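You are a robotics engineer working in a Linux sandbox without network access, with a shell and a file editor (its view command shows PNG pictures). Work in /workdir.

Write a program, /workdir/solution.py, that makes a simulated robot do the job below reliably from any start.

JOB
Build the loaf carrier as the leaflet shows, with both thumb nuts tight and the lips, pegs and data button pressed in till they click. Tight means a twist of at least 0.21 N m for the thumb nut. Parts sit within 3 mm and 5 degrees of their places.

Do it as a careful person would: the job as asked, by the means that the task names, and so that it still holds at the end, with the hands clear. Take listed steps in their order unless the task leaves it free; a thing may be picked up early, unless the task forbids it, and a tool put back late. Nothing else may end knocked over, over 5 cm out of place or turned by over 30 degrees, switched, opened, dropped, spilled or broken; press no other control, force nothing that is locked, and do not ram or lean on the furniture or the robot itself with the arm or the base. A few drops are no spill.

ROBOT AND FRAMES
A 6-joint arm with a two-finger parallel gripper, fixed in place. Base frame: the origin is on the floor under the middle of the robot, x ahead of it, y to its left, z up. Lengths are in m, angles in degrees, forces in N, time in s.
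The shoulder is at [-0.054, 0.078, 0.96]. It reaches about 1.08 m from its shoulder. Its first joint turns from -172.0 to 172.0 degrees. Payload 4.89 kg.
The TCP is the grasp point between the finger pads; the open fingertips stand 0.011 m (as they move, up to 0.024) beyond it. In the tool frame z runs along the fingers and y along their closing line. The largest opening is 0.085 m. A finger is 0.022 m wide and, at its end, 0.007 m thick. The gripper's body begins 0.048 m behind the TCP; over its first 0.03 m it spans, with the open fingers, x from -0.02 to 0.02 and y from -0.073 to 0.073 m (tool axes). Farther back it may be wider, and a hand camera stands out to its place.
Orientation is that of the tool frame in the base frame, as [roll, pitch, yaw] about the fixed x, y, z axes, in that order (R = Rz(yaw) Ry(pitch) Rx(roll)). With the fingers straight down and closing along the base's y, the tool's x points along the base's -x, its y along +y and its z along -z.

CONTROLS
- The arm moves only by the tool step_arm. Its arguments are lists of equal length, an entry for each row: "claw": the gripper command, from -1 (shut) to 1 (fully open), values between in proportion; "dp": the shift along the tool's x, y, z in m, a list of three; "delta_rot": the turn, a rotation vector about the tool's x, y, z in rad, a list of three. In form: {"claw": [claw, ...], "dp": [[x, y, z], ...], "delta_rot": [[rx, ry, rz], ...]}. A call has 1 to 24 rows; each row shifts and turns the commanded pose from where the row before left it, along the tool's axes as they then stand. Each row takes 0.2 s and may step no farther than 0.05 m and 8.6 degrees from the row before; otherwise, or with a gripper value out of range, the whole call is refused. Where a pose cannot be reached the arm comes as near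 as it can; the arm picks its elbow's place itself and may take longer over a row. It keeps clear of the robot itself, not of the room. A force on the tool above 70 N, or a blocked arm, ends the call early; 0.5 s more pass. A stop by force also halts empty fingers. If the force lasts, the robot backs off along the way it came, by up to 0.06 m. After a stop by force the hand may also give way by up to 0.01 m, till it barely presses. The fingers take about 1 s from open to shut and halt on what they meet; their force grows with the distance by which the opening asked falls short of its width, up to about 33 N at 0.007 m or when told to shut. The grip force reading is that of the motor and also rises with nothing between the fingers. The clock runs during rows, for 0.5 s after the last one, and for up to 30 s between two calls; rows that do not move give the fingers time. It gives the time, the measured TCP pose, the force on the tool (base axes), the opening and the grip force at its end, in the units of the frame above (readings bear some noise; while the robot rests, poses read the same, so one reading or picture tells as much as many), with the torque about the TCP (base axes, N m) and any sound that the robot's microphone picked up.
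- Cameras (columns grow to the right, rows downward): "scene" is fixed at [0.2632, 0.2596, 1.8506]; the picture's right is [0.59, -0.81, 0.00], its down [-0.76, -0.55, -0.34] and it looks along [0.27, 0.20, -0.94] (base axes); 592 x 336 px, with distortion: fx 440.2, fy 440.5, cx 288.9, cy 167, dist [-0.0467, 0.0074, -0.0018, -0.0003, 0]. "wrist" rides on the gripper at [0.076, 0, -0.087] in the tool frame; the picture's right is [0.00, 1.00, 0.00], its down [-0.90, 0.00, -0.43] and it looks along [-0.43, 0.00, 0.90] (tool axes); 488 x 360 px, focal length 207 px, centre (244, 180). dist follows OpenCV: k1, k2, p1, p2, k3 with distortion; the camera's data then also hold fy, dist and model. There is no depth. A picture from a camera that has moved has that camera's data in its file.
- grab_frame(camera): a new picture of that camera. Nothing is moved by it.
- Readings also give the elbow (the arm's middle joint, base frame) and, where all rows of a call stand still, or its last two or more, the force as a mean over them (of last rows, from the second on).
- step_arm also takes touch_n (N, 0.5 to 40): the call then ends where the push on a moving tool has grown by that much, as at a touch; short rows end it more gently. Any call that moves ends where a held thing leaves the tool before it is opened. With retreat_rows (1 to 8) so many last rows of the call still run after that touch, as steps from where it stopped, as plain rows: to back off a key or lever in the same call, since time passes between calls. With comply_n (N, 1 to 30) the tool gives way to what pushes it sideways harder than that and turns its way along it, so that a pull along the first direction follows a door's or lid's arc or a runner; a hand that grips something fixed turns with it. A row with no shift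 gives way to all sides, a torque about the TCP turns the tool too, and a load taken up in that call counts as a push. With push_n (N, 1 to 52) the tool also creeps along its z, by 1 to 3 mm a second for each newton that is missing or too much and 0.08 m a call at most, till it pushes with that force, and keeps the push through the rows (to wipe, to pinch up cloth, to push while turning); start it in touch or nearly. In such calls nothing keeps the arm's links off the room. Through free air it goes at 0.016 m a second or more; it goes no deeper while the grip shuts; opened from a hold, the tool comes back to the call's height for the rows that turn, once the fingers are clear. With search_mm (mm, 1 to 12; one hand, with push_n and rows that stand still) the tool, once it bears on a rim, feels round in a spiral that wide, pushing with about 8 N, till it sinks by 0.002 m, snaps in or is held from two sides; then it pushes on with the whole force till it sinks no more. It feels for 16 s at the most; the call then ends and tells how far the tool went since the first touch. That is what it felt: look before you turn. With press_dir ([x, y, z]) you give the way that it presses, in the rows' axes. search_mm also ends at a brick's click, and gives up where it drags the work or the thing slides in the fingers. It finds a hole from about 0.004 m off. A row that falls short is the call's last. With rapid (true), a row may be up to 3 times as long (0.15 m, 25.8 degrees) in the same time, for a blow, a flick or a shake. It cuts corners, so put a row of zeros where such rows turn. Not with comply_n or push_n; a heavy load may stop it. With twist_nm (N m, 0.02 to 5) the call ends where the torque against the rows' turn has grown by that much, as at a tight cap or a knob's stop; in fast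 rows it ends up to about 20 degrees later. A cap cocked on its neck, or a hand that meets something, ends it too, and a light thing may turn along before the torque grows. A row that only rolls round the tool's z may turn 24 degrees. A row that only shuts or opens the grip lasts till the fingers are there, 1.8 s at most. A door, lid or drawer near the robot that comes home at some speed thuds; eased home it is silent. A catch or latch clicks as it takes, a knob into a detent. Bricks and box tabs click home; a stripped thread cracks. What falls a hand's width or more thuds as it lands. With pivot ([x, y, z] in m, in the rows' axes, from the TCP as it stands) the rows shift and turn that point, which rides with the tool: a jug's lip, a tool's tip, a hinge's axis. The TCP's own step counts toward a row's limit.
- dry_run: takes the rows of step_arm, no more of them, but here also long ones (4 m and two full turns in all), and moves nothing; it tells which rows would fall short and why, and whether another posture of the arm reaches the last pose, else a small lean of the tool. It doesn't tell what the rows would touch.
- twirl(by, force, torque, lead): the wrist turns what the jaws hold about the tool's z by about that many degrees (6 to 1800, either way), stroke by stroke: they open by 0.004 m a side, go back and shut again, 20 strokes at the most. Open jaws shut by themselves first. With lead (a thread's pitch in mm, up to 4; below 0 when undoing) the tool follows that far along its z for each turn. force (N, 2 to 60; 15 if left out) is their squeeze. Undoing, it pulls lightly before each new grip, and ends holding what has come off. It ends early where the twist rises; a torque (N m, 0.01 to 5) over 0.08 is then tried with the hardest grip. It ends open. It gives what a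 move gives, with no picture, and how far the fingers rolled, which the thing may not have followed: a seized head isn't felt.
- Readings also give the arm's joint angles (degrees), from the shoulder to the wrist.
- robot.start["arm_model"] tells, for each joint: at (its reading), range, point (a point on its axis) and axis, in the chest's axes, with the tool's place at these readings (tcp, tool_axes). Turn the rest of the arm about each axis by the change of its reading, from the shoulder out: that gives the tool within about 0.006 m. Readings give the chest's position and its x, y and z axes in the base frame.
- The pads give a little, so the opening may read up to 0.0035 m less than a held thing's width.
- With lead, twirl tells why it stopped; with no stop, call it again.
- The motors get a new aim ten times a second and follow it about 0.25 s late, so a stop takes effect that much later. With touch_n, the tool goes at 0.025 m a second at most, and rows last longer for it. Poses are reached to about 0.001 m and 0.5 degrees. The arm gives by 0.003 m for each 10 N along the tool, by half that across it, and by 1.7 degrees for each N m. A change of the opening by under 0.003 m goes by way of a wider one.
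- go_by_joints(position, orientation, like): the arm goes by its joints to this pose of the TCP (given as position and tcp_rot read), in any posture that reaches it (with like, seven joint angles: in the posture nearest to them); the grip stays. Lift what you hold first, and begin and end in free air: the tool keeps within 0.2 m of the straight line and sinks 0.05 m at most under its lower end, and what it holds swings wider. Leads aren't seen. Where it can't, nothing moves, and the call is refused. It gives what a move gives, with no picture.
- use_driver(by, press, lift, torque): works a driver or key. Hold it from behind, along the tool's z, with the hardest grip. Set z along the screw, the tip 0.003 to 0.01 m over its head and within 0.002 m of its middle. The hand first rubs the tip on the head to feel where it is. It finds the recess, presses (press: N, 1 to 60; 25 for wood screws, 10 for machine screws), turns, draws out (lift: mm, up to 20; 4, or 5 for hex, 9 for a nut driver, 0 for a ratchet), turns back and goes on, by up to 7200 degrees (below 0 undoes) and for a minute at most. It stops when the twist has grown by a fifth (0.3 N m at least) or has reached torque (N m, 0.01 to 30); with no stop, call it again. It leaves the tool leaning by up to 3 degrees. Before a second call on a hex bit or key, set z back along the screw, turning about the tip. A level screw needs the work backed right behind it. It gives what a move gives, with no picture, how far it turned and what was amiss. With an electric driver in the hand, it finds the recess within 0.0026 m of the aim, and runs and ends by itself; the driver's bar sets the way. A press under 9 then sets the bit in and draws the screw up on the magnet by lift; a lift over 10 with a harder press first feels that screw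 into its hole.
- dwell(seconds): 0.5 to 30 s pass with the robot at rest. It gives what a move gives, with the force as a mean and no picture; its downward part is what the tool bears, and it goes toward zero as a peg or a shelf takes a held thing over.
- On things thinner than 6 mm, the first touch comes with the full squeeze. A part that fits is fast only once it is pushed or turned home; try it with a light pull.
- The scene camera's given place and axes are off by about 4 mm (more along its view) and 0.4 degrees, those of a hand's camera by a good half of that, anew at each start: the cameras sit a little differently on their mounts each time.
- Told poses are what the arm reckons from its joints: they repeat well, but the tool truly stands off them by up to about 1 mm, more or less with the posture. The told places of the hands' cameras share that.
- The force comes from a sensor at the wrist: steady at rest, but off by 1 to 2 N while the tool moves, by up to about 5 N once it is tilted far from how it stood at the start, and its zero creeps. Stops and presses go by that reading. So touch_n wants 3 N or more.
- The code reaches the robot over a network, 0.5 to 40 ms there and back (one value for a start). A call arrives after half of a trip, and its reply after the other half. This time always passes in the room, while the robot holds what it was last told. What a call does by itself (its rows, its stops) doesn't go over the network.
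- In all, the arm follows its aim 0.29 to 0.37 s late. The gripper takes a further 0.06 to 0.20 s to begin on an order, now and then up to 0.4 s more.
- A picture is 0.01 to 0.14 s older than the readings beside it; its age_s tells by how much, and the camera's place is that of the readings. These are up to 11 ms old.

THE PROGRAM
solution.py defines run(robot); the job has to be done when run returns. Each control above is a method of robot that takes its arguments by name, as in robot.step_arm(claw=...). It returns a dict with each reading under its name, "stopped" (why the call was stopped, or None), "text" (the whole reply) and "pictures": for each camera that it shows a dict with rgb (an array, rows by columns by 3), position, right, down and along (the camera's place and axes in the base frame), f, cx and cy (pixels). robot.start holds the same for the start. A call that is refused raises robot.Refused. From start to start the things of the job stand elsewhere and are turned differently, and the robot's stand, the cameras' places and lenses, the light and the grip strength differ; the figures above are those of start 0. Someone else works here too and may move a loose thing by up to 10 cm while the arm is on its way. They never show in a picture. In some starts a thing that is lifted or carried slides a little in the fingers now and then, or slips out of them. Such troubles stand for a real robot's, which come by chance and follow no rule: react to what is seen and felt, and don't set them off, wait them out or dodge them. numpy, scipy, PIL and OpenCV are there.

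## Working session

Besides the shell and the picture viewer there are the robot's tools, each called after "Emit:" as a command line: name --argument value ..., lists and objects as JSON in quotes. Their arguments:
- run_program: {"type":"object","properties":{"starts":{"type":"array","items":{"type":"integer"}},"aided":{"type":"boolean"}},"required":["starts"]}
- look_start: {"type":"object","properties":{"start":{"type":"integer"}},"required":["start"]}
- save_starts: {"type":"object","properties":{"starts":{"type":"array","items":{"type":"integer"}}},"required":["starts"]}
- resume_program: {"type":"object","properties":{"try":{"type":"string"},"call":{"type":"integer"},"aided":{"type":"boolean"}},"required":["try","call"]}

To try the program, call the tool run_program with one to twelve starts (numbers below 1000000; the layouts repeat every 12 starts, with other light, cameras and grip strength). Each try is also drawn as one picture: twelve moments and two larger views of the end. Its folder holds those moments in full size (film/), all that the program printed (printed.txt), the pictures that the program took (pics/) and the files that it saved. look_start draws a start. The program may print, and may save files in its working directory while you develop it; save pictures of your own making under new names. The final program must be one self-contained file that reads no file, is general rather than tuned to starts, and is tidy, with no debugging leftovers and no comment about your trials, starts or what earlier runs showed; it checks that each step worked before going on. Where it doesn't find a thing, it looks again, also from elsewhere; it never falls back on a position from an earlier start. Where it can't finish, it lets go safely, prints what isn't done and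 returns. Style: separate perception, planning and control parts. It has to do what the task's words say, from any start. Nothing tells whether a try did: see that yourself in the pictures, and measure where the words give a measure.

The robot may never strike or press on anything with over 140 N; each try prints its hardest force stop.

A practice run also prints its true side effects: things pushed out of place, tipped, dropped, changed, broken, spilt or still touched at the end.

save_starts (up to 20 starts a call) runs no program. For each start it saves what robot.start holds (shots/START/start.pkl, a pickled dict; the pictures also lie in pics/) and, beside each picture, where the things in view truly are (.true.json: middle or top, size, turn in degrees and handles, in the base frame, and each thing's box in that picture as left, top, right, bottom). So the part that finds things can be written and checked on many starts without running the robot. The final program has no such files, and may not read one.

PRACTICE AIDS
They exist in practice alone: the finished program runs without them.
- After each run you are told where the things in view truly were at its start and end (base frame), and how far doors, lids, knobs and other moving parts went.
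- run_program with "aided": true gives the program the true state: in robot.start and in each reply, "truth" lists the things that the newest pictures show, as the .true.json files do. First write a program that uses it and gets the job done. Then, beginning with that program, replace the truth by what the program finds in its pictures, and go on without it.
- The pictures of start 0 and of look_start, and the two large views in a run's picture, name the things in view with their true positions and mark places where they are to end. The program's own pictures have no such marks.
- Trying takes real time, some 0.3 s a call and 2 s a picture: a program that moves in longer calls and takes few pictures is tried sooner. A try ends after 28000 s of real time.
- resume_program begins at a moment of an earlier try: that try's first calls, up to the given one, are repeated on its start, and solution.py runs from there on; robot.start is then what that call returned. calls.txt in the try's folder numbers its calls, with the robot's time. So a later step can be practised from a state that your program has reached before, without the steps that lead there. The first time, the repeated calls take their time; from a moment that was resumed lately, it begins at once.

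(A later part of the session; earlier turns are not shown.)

```bash
cd /workdir && wc -l src/*.py && cat src/40_find.py
```

```text
    13 src/00_head.py
   276 src/10_geometry.py
   249 src/20_parts.py
   322 src/30_fit.py
   545 src/40_find.py
   291 src/45_scene.py
   236 src/50_reach.py
   303 src/60_grasps.py
   224 src/65_strategy.py
   116 src/70_arm.py
   428 src/75_hand.py
   249 src/80_job.py
     8 src/90_run.py
  3260 total
# ======================================================================
# Perception, part 2: finding things by their colours and outlines
# ======================================================================

UNKNOWN, GREEN, LIGHT, GREY, DARK, RED, YELLOW, BLUE, OTHER, EXPLAINED = range(10)
COLOURS = {'floor': [LIGHT], 'rail': [LIGHT, BLUE], 'rod rack': [GREY], 'leaflet': [LIGHT],
           'plate rack': [GREY], 'rest': [GREY, DARK], 'lip': [LIGHT],
           'divider': [BLUE], 'end plate': [LIGHT], 'rod': [GREY, DARK, LIGHT, OTHER],
           'nut': [DARK], 'peg': [RED], 'button': [YELLOW]}

# Spots that tell which way up a part lies: (spot, a point beside it, normal, whether they differ).
MARKS = {'lip': [((x, y, z), (x, 0.7 * y, z), unit((x, 0, z - 0.008)), x == 0) for y in (-PIN_Y, PIN_Y)
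                 for x, z in ((0, 0), (0, 0.016), (-0.007, 0.008), (0.007, 0.008))],
         'nut': [mark for x in (-0.006, 0.006) for mark in
                 (((x, 0, 0), (2.1 * x, 0, NUT_BOSS), -Z, True),
                  ((1.2 * x, 0, NUT_HEIGHT), (2 * x, 0, NUT_HEIGHT), Z, False))]}


def shades(view):
    """Red over green, blue over green, and green itself, all as logarithms."""
    red, green, blue = cv2.split(np.log(cv2.GaussianBlur(view.rgb.astype(np.float32), (0, 0), 0.8) + 4))
    return np.dstack([red - green, blue - green, green])


class Palette:
    """Names the colours of pixels, taking the bench's green as the reference."""

    def __init__(self, views):
        values = np.vstack([shades(v)[~v.hand_mask()][::7] for v in views])
        self.bench = np.median(values[(values[:, 0] < -0.08) & (values[:, 1] < -0.04)], axis=0)

    def of(self, view):
        if view.colours is None:
            red, blue, light = np.moveaxis(shades(view) - self.bench, 2, 0)
            neutral = np.hypot(red - 0.27, blue - 0.13) < 0.15
            view.colours = np.select(
                [view.hand_mask(), np.hypot(red, blue) < 0.13, neutral & (light > 0.16),
                 neutral & (light > -0.38), neutral, (blue < -0.3) & (red > 0.2), red > 0.6,
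                 blue > 0.3], [UNKNOWN, GREEN, LIGHT, GREY, DARK, YELLOW, RED, BLUE],
                OTHER).astype(np.uint8)
        return view.colours

    def at(self, view, points, blockers):
        """The colours at some points; UNKNOWN for those that are hidden."""
        pixels, depth = view.project(points)
        keep = view.inside(pixels, depth)
        keep[keep] = ~blockers.hide(view.eye, points[keep])
        found = np.full(len(points), UNKNOWN)
        found[keep] = self.of(view)[tuple(np.round(pixels[keep]).astype(int).T[::-1])]
        return found

    def agreement(self, thing, views, others):
        """How well the colours on a thing are the ones that it should have, from 0 to 1."""
        blockers = Solids.join(o.solids() for o in others if o is not thing)
        skin = apply(thing.T, thing.shape.skin[::len(thing.shape.skin) // 400 + 1])
        own, colours = thing.solids(), COLOURS[thing.kind]
        in_shade = (own.distance(skin + 0.002 * Z) < 0.001) & (LIGHT in colours)
        right = shown = 0
        for view in views:
            facing_eye = ~own.grown(-0.0005).hide(view.eye, skin)
            found = self.at(view, (skin + 0.15 * (thing.middle - skin))[facing_eye], blockers)
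            right += (np.isin(found, colours) | (in_shade[facing_eye] & (found == GREY))).sum()
            shown += (found != UNKNOWN).sum()
        wrong = seen = 0
        for view, (*pair, normal, differ) in itertools.product(views, MARKS.get(thing.kind, ())):
            pair = apply(thing.T, pair)
            if (angle_between(thing.T[:3, :3] @ normal, view.eye - pair[0]) < 50
                    and self.at(view, pair, blockers).all()):
                a, b = np.log(sample(view.rgb, view.project(pair)[0]) + 4.0)
                seen += 1
                wrong += (np.abs(a - b).max() > 0.25) != differ
        return min(right / max(shown, 15) / 0.7, 1) * (1 - 0.4 * wrong / (seen + 1))

    def likeness(self, thing, views, others):
        """How well a thing's edges and colours agree with the views, from 0 to 1."""
        return sweep(thing, views, others, STAY) * self.agreement(thing, views, others)


LOW = BENCH_Z + PLATE       # most things on the bench have their top near this height


class Leftovers:
    """What a view shows that the known things do not account for: straight edges and colours."""

    def __init__(self, palette, view, known):
        self.view, colours = view, palette.of(view)
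        solids = [t.solids(view) for t in known]
        slots = view.cover(Solids.join(SLOT_MOUTHS[t.kind].moved(t.T) for t in known
                                       if t.kind in SLOT_MOUTHS))
        streaked = Solids.join(s.subset(s.rounds | (t.kind in ('leaflet', 'rail', 'rest')))
                               for t, s in zip(known, solids))
        self.lines = self._stray_lines(known, slots | view.cover(streaked.grown(0.001)) | view.hand_mask())
        self.colours = np.where(slots & (colours == DARK), EXPLAINED, colours)
        stray = self.distance_to_lines < 0.004 * view.f / max(view.eye[2] - LOW, 0.05)
        for thing, own in zip(known, solids):
            alike = (np.isin(colours, COLOURS[thing.kind]) & ~stray) | (thing.kind == 'leaflet')
            own = own.grown(0.004 if thing.kind == 'leaflet' else 0.0025)
            tall = own.frames[:, 2, 3] > LOW + 0.015
            self.colours[view.cover(own.subset(~tall)) & alike] = EXPLAINED
            self.colours[view.cover(own.subset(tall)) & alike] = UNKNOWN

    def _stray_lines(self, known, masked):
        """Line segments as pairs of pixels, without the masked ones and the known things' edges."""
        view = self.view
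        lines = [cv2.createLineSegmentDetector().detect(plane)[0] for plane in cv2.split(view.rgb)[::2]]
        lines = np.vstack([np.reshape([] if some is None else some, (-1, 2, 2)) for some in lines])
        lines = lines[np.linalg.norm(lines[:, 1] - lines[:, 0], axis=1) > 14]
        along = lines[:, 1:] - lines[:, :1]
        points = lines[:, :1] + np.linspace(0.1, 0.9, 7)[:, None] * along
        taken = sample(masked.astype(np.uint8), points, cv2.INTER_NEAREST) > 0
        for edges in filter(len, (Edges(thing, view, ()) for thing in known)):
            far, near = cKDTree(edges.pixels).query(points, k=[1, 2, 3], distance_upper_bound=8)
            near = np.minimum(near, len(edges) - 1)
            normals, offsets = edges.normals[near], points[:, :, None] - edges.pixels[near]
            parallel = np.abs((normals * unit(along)[:, :, None]).sum(axis=-1)) < 0.15
            taken |= ((far < 8) & parallel & (np.abs((normals * offsets).sum(axis=-1)) < 2)).any(axis=-1)
        return lines[taken.mean(axis=1) < 0.6]

    @cached_property
    def distance_to_lines(self):
        blank = np.ones(self.view.rgb.shape[:2], np.uint8)
        cv2.polylines(blank, np.round(self.lines).astype(np.int32), False, 0)
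        return cv2.distanceTransform(blank, cv2.DIST_L2, 3)

    def on_lines(self, points, blur):
        """How well some points fall on stray lines, from 0 to 1 for each."""
        pixels, depth = self.view.project(points)
        near = np.exp(-(sample(self.distance_to_lines, pixels) / blur) ** 2)
        return near * self.view.inside(pixels, depth)

    def support(self, ends, radius):
        """How much of the outlines of some round bars, given by their ends, is on stray lines."""
        across = radius * unit(np.cross(ends[:, 1] - ends[:, 0], ends[:, 0] - self.view.eye))
        points = ends[:, :1] + np.linspace(0, 1, 5)[:, None] * (ends[:, 1:] - ends[:, :1])
        return self.on_lines(np.hstack([points + across[:, None], points - across[:, None]]), 1.8).mean(axis=1)

    def bars_along(self, line, radius):
        """The round bars, at all heights and slopes, of which a line could be an edge."""
        heights = np.arange(BENCH_Z + radius, BENCH_Z + 0.14, 0.003)
        a, b = (self.view.on_level(pixel, heights) for pixel in line)
        ends = np.stack(np.broadcast_arrays(a[:, None], b[None]), 2).reshape(-1, 2, 3)
        length = np.linalg.norm(ends[:, 1] - ends[:, 0], axis=1)
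        ends = ends[(length > 0.025) & (length < 0.135)]
        across = radius * unit(np.cross(ends[:, 1] - ends[:, 0], ends[:, 0] - self.view.eye))
        return np.vstack([ends + across[:, None], ends - across[:, None]]) if radius else ends


class Overview:
    """What several views show of a level plane, seen from above."""

    def __init__(self, views, colours, level, low, high, cell):
        self.low, self.cell = np.array(low, float), cell
        self.size = tuple(np.ceil((np.array(high) - low) / cell).astype(int))
        points = np.dstack([self.place(np.moveaxis(np.indices(self.size), 0, 2)),
                            np.full(self.size, level)])
        self.votes = np.zeros((EXPLAINED + 1,) + self.size, np.float32)
        for view, picture in zip(views, colours):
            pixels, depth = view.project(points)
            seen = np.nonzero(view.inside(pixels, depth))
            column, row = np.round(pixels[seen]).astype(int).T
            weight = (0.3 / np.linalg.norm(points[seen] - view.eye, axis=1)) ** 3
            self.votes[(picture[row, column],) + seen] += weight
        self.seen = self.votes[UNKNOWN + 1:].sum(axis=0)

    def place(self, index):
        return self.low + self.cell * np.asarray(index)

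    def share(self, colours):
        return self.votes[colours].sum(axis=0) / (self.seen + 0.02)

    def bench(self):
        """The outline of the largest green area."""
        green = ndimage.binary_opening(self.share([GREEN]) > 0.5, iterations=2)
        labels, _ = ndimage.label(green)
        largest = labels == np.bincount(labels[green]).argmax()
        return cv2.convexHull(self.place(np.argwhere(largest)).astype(np.float32))

    def peaks(self, colours, inside, around, yaws):
        """Spots where a pattern of points has the colours inside and lacks them around;
        best first, as (score, point, yaw)."""
        share = self.share(colours)
        reach = int(np.linalg.norm(around, axis=1).max() / self.cell) + 2
        best, best_yaw = np.zeros(self.size, np.float32), np.zeros(self.size)
        for yaw in yaws:
            kernel = np.zeros((2 * reach + 1,) * 2, np.float32)
            for points, weight in ((inside, 1.0), (around, -0.8)):
                index = np.round(points @ turn(Z, yaw)[:2, :2].T / self.cell).astype(int) + reach
                np.add.at(kernel, tuple(index.T), weight / len(points))
            score = cv2.filter2D(share, -1, kernel, borderType=cv2.BORDER_CONSTANT)
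            best_yaw[score > best] = yaw
            best = np.maximum(best, score)
        top = np.argwhere((best == ndimage.maximum_filter(best, int(0.024 / self.cell) | 1)) & (best > 0.1))
        return sorted(((best[tuple(i)], self.place(i), best_yaw[tuple(i)]) for i in top),
                      key=lambda peak: -peak[0])


@lru_cache(maxsize=None)
def footprint(kind, up):
    """Points inside and around what a resting part covers, and the yaws worth trying."""
    if kind == 'leaflet':
        points = grid((0.04, 0.004), (0.24, 0.004))
        on = (points[:, 0] > 0.015) & (np.abs(points[:, 1]) < 0.2)
        return points[on], points[points[:, 0] < -0.003], np.arange(-180, 180, 4)
    T = resting(kind, up, (0, 0))
    skin = apply(T, SHAPES[kind].skin)[:, :2]
    half = np.abs(skin).max(axis=0)
    points = grid((half[0] + 0.012, 0.002), (half[1] + 0.012, 0.002))
    far = np.maximum(cKDTree(skin).query(points)[0], 0)
    step = np.clip(0.3 / half.max(), 2, 15)
    return (points[far < 0.0036], points[(far > 0.005) & (far < 0.012)],
            [0] if is_upright_round(kind, up) else np.arange(-90, 90, step))


def within(outline, point):
    """How far a point lies inside an outline."""
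    return cv2.pointPolygonTest(outline, (float(point[0]), float(point[1])), True)


def nearest_views(views, point, count):
    """The views that show a point from nearest by."""
    def shows(view):
        pixel, depth = view.project(point)
        return view.inside(pixel, depth, 10) and not view.hand_mask()[int(pixel[1]), int(pixel[0])]
    return sorted(filter(shows, views), key=lambda v: np.linalg.norm(v.eye - point))[:count]


def slid(reach, step, rise=0.0, spin=0.0, tilt=0.0):
    """Offsets for a sweep; the angles go in steps of a third of their reach."""
    return grid((reach, step), (reach, step), (rise, step), (tilt, tilt / 2), (tilt, tilt / 2),
                (spin, spin / 3))


def directions(count):
    """Directions spread evenly over the sphere."""
    z = 1 - (2 * np.arange(count) + 1) / count
    a = np.arange(count) * np.pi * (3 - np.sqrt(5))
    return np.stack([np.sqrt(1 - z * z) * np.cos(a), np.sqrt(1 - z * z) * np.sin(a), z], 1)


STAY = np.eye(4)[None]
POOR_MATCH, GOOD_MATCH, FINE_MATCH, SURE_MATCH = 0.3, 0.5, 0.6, 0.85


class Finder:
    """Finds things in a set of views."""

    def __init__(self, palette, views, known):
        self.palette, self.views, self.known, self._left = palette, views, known, {}

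    def left(self, view):
        key = (id(view), len(self.known))
        if key not in self._left:
            self._left[key] = Leftovers(self.palette, view, self.known)
        return self._left[key]

    def overview(self, low, high, cell):
        return Overview(self.views, [self.left(v).colours for v in self.views], LOW, low, high, cell)

    def fixture(self, kind, shape, overview, bench):
        """The pose of a large thing that lies flat on the bench; None if it is not seen."""
        colours = COLOURS[kind] + {'rod rack': [DARK], 'plate rack': [DARK, BLUE, LIGHT]}.get(kind, [])
        peaks = [p for p in overview.peaks(colours, *footprint(kind, (0, 0, 1)))
                 if within(bench, p[1]) > 0.02]
        level = BENCH_Z + {'leaflet': 0, 'rail': REST_HEIGHT}.get(kind, PLATE)
        reach = 0.04 if kind == 'leaflet' else 0.009
        found = []
        for score, point, yaw in peaks[:6 if kind == 'leaflet' else 3]:
            for flip in (0,) if kind in ('rail', 'leaflet') else (0, 180):
                thing = Thing(kind, pose((*point, level), turn(Z, yaw + flip)), shape)
                sweep(thing, self.views, self.known, motions(slid(reach, reach / 4, spin=3), thing.middle))
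                fit({thing: on_bench(thing, rise=0.0005)}, self.views, self.known, (4, 2.5, 1.5))
                found.append((score * sweep(thing, self.views, self.known, STAY), thing.T))
        match, T = max(found, key=lambda f: f[0], default=(0, None))
        return pose((*T[:2, 3], level), turn(Z, heading(T[:3, 0]))) if match > 0.15 else None

    def parts(self, kind, count, bench):
        """Loose parts of a kind, the best matches first; it looks no further than for `count`."""
        if kind == 'rod':
            found = self.rods(lambda point: within(bench, point) > 0.012)
        else:
            found = self._by_colour(kind, count, bench)
        return [t for t in found if t.match > GOOD_MATCH or within(bench, t.middle) > 0.015]

    def _by_colour(self, kind, count, bench):
        overview = self.overview(bench.min(axis=0)[0] - 0.03, bench.max(axis=0)[0] + 0.03, 0.003)
        peaks = []
        for up, rank in RESTS[kind]:
            if up.sum() > 0:
                peaks += [(score - 0.15 * rank, point) for score, point, _ in
                          overview.peaks(COLOURS[kind], *footprint(kind, tuple(up)))]
        spots, found = [], []
        for _, point in sorted(peaks, key=lambda peak: -peak[0]):
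            if within(bench, point) > -0.003 and all(np.linalg.norm(point - s) > 0.02 for s in spots):
                spots.append(point)
        tries = count + 4
        for point in spots:
            if not tries or sum(t.match > GOOD_MATCH for t in found) >= count:
                break
            if all(t.solids().distance([(*point, t.middle[2])])[0] > 0.004 for t in found):
                tries -= 1
                found = distinct(found + [self.identify(kind, point)])
        return found

    def _bars(self, wanted, radius):
        """The bars at wanted points that several views agree on, as pairs of ends; the best first.
        With no radius they are the edges of something."""
        bars = []
        for view in self.views:
            for line in self.left(view).lines:
                point = view.on_level(line.mean(axis=0), LOW)
                ends = self.left(view).bars_along(line, radius) if wanted(point) else ()
                if len(ends):
                    views = {view, *nearest_views(self.views, point, 5)}
                    support = sum(self.left(v).support(ends, radius) for v in views) / max(len(views), 3)
                    bars.append((support.max(), ends[support.argmax()]))
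        return [ends for support, ends in sorted(bars, key=lambda bar: -bar[0])
                if support > (0.25 if radius else 0.45)]

    def rods(self, wanted):
        """Rods that lie or lean at wanted points. They show by their straight edges alone."""
        found = []
        for a, b in self._bars(wanted, ROD_RADIUS):
            if len(found) < 8 and all(t.solids().distance([a, b]).max() > 0.003 for t in found):
                found.append(self._rod_through(a, b))
        return distinct(found)

    def by_edges(self, kind, wanted):
        """Flat-sided parts at wanted points, however they lean and whatever they lie on."""
        found, tried = [], []
        for a, b in self._bars(wanted, 0.0):
            is_new = all(np.linalg.norm(np.cross([a - c, b - c], unit(d - c)), axis=1).max() > 0.004
                         for c, d in tried)
            explained = any(t.match > FINE_MATCH and t.solids().distance([a, b]).max() < 0.004 for t in found)
            if is_new and not explained and len(tried) < 8:
                tried.append((a, b))
                found = distinct(found + [self._part_along(kind, a, b)])
        return found

    def _part_along(self, kind, a, b):
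        """The part that has one of its edges along a line and the others on stray lines too."""
        views = nearest_views(self.views, (a + b) / 2, 5)
        others, shape = self._around((a + b)[:2] / 2, views), SHAPES[kind]
        poses = poses_along(shape, a, b)
        corners = np.unique(np.reshape(shape.lines, (-1, 3)), axis=0)
        poses = poses[(corners @ poses[:, 2, :3].T + poses[:, 2, 3]).min(axis=0) > BENCH_Z - 0.006]
        if not len(poses) or not views:
            return None
        points = np.array([c + s * (d - c) for c, d in shape.lines for n in [np.linalg.norm(d - c) // 0.02 + 1]
                           for s in (np.arange(n) + 0.5) / n])
        points = points @ poses[:, :3, :3].transpose(0, 2, 1) + poses[:, None, :3, 3]
        merit = sum(self.left(v).on_lines(points, 3.0).mean(axis=1) for v in views)
        options = []
        for T in poses[np.argsort(-merit)[:300]]:
            thing = Thing(kind, T)
            if len(options) < 6 and all(np.abs(t.solids().distance(apply(T, corners))).max() > 0.008 for t in options) \
                    and overlap(thing, others) < 0.008:
                options.append(thing)
        for thing in options:
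            fit({thing: freedom(0.005, 6, pivot=shape.middle)}, views, others, (4, 3, 2, 1.5))
            self.rate(thing, views, others)
        return max(options, key=lambda t: t.match, default=None)

    def _rod_through(self, a, b):
        """The rod that a piece belongs to: lying on a level near by, or sloping as the piece does."""
        middle, level_axis = (a + b) / 2, unit((b - a) * (1, 1, 0))
        views = nearest_views(self.views, middle, 5)
        others = self._around(middle[:2], views)
        starts = [(middle, unit(b - a), False)]
        starts += [((*middle[:2], level + ROD_RADIUS), level_axis, True) for level in
                   levels(middle[:2], others, 0.05) if abs(level + ROD_RADIUS - middle[2]) < 0.016]
        options = []
        for centre, axis, lies in starts:
            rod = Thing('rod', pose(centre - axis * RAIL_Z / 2, pointing(axis)))
            for reach in (0.05, 0.016):
                if lies:
                    offsets = grid((0.007, 0.0007), *[(0, 1)] * 4, (6, 0.75))
                    offsets[:, :3] = offsets[:, :1] * np.cross(Z, axis)
                    sweep(rod, views, others, motions(offsets, rod.middle))
                slide_lengthwise(rod, views, others, reach)
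                prior = on_bench(rod, 0.003, 4) if lies else freedom(0.003, 4, pivot=rod.shape.middle)
                fit({rod: prior}, views, others, (2, 1.5, 1.2))
                rod.T = pose(rod.p, pointing(rod.T[:3, 2]))
            self.rate(rod, views, others)
            options.append((rod.match + 0.08 * lies, rod))
        return max(options, key=lambda option: option[0])[1]

    def identify(self, kind, point):
        """Works out how a part lies that is seen near a point of the bench."""
        views = nearest_views(self.views, np.r_[point, LOW], 5)
        if not views:
            return None
        if kind == 'rod':
            return next(iter(self.rods(lambda p: np.linalg.norm(p[:2] - point) < 0.08)), None)
        colours = [self.left(v).colours for v in views]
        others = self._around(point, views)
        options, length = [], np.ptp(SHAPES[kind].skin, axis=0).max()
        for level, (up, _) in itertools.product(levels(point, others, max(length / 2, 0.012)), RESTS[kind]):
            low, high = SHAPES[kind].extent(rotation_between(up, Z))
            reach = (high - low).max() / 2 + 0.04
            local = Overview(views, colours, level + 0.7 * (high - low)[2], point - reach,
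                             point + reach, 0.002)
            peaks = [p for p in local.peaks(COLOURS[kind], *footprint(kind, tuple(up)))
                     if np.linalg.norm(p[1] - point) < max(0.025, length / 2)]
            for (_, centre, yaw), flip in itertools.product(peaks[:1], flips(kind, up)):
                thing = Thing(kind, resting(kind, up, centre, yaw + flip, level))
                spin = 0 if is_upright_round(kind, up) else min(24, 0.25 / reach ** 1.5 / 2)
                merit = sweep(thing, views, others, motions(slid(0.0075, 0.0015, spin=spin), thing.middle))
                options.append((merit if kind in STUBBY else slide_lengthwise(thing, views, others), thing))
        options = [t for _, t in sorted(options, key=lambda o: -o[0])[:4]]
        for thing in options:
            fit({thing: on_bench(thing, 0.003, 5, 0.0005)}, views, others, (2, 1.5, 1.2))
            self.rate(thing, views, others)
        options.sort(key=lambda t: -t.match)
        if options and POOR_MATCH / 2 < options[0].match < FINE_MATCH:
            leaning = self._leaning(options[:1 if kind in STUBBY else 2], views, others)
            if leaning.match > options[0].match + 0.08:
                return leaning
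        return next(iter(options), None)

    def _leaning(self, guesses, views, others):
        """The best match among the poses in which a part leans on something."""
        kind, options = guesses[0].kind, []
        for guess in guesses:
            along = long_axis(guess)
            turns = ([pointing(d) for d in directions(90)] if kind in STUBBY else
                     [turn(np.cross(along, Z) + 1e-6 * X, a) @ turn(along, b) @ guess.T[:3, :3]
                      for a in range(-30, 31, 5) for b in range(-30, 31, 15)])
            moves = motions(slid(0.005, 0.0025, rise=0.005 if kind in STUBBY else 0.02), guess.middle)
            for R in turns:
                thing = Thing(kind, pose(guess.middle - R @ guess.shape.middle, R))
                options.append((sweep(thing, views[:3], others, moves), thing))
        options = [t for _, t in sorted(options, key=lambda o: -o[0])[:6]]
        for thing in options:
            for reach, angle in ((0.003, 10), (0.001, 4)):
                slide_lengthwise(thing, views, others, 4 * reach)
                sweep(thing, views, others, motions(slid(reach, reach / 2, reach), thing.middle))
                sweep(thing, views, others, motions(grid(*[(0, 1)] * 3, *[(angle, angle / 2)] * 3),
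                                                    thing.middle))
            fit({thing: freedom(0.003, 6, pivot=thing.shape.middle)}, views, others, (2, 1.5, 1.2))
            if kind in ROUND:
                thing.T = pose(thing.p, pointing(thing.T[:3, 2]))
            self.rate(thing, views, others)
        return max(options, key=lambda t: t.match)

    def _around(self, point, views):
        """The known things that are near a point or may hide it."""
        target = np.r_[point, LOW]
        rays = np.vstack([np.linspace(target, v.eye, 12) for v in views])
        return [t for t in self.known if t.solids().distance(rays).min() < 0.07]

    def rate(self, thing, views, others):
        """Sets a thing's `match`: how well its edges, its colours and the room it needs agree."""
        room = np.clip(1.3 - overlap(thing, others) / 0.006, 0.3, 1)
        balance = 1.0 if is_borne(thing, others) else 0.7
        thing.match = room * balance * self.palette.likeness(thing, views, others)


def poses_along(shape, a, b):
    """The poses of a shape in which one of its edges runs through two points."""
    poses, rolls = [], np.array([pose(R=turn(Z, roll)) for roll in range(0, 360, 4)])
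    for edge in shape.lines:
        spare = np.linalg.norm(edge[1] - edge[0]) - np.linalg.norm(b - a)
        for (c, d), slide in itertools.product((edge, edge[::-1]), np.arange(min(spare, 0) / 2, spare + 0.004, 0.004)):
            poses.append(pose(a, pointing(b - a)) @ rolls @ inverse(pose(c + slide * unit(d - c), pointing(d - c))))
    return np.reshape(poses, (-1, 4, 4))


def long_axis(thing):
    return thing.T[:3, np.argmax(np.ptp(thing.shape.skin, axis=0))]


def slide_lengthwise(thing, views, others, reach=0.02):
    """Shifts a long part along itself to where its ends fit best; returns the match."""
    slides = np.arange(-reach, reach, 0.001)[:, None] * np.r_[long_axis(thing), 0, 0, 0]
    return sweep(thing, views, others, motions(slides, thing.middle))


def gaps_round(thing, others):
    """The points of a thing's skin, and how far each is from the bench and from other things."""
    solids = Solids.join([BENCH] + [t.solids() for t in others if t is not thing])
    skin = apply(thing.T, thing.shape.skin)
    return skin, solids.near(thing.middle, 0.25).distance(skin)


def overlap(thing, others):
    """How deep a thing would stand in the bench or in other things."""
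    return max(0.0, -gaps_round(thing, others)[1].min())


def is_borne(thing, others):
    """Tells whether a thing touches others all round below its middle, so that it would stay."""
    skin, gaps = gaps_round(thing, others)
    touching = skin[gaps < 0.004, :2].astype(np.float32)
    return len(touching) > 0 and within(cv2.convexHull(touching), thing.middle) > -0.008


def distinct(candidates):
    """The candidates that match well enough, the best first, without those that clash with better ones."""
    kept = []
    for thing in sorted(filter(None, candidates), key=lambda t: -t.match):
        if thing.match > POOR_MATCH and overlap(thing, kept) < 0.003:
            kept.append(thing)
    return kept


def levels(point, others, reach):
    """The heights of the surfaces near a point that a part could rest on."""
    heights = [BENCH_Z]
    for thing in others:
        if thing.kind == 'rest' and np.linalg.norm(point - thing.p[:2]) < 0.08:
            heights.append(thing.p[2])
        if thing.kind in ('floor', 'rail', 'rod rack', 'plate rack', 'lip'):
            top = apply(thing.T, thing.shape.solids.subset([0]).skin(1.0))[:, 2].max()
            near = thing.solids().distance([(*point, top - 0.002)])[0]
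            if near < reach and all(abs(top - h) > 0.002 for h in heights):
                heights.append(top)
            if near < -0.0019 and thing.kind != 'lip' and inside_rim(thing, point) > 0.02:
                heights = [top]
    return heights


def inside_rim(thing, point):
    """How far a point lies inside the outline of a flat thing."""
    local = apply(inverse(thing.T), (*point, thing.p[2]))
    return (thing.shape.solids.halves[0, :2] - np.abs(local[:2])).min()


def is_upright_round(kind, up):
    return kind in ROUND and abs(up[2]) > 0.9


def flips(kind, up):
    """The turns that leave a part's footprint about the same, but not the part."""
    return (0, 180) if kind == 'end plate' or (kind == 'divider' and up[1]) else (0,)


@lru_cache(maxsize=None)
def stocked(kind):
    """The shape of a rack together with the parts that stand in it."""
    shape = Shape().add(SHAPES[kind], np.eye(4))
    for part, slot in STOCK.get(kind, ()):
        shape.add(SHAPES[part], pose(slot))
    return shape
```

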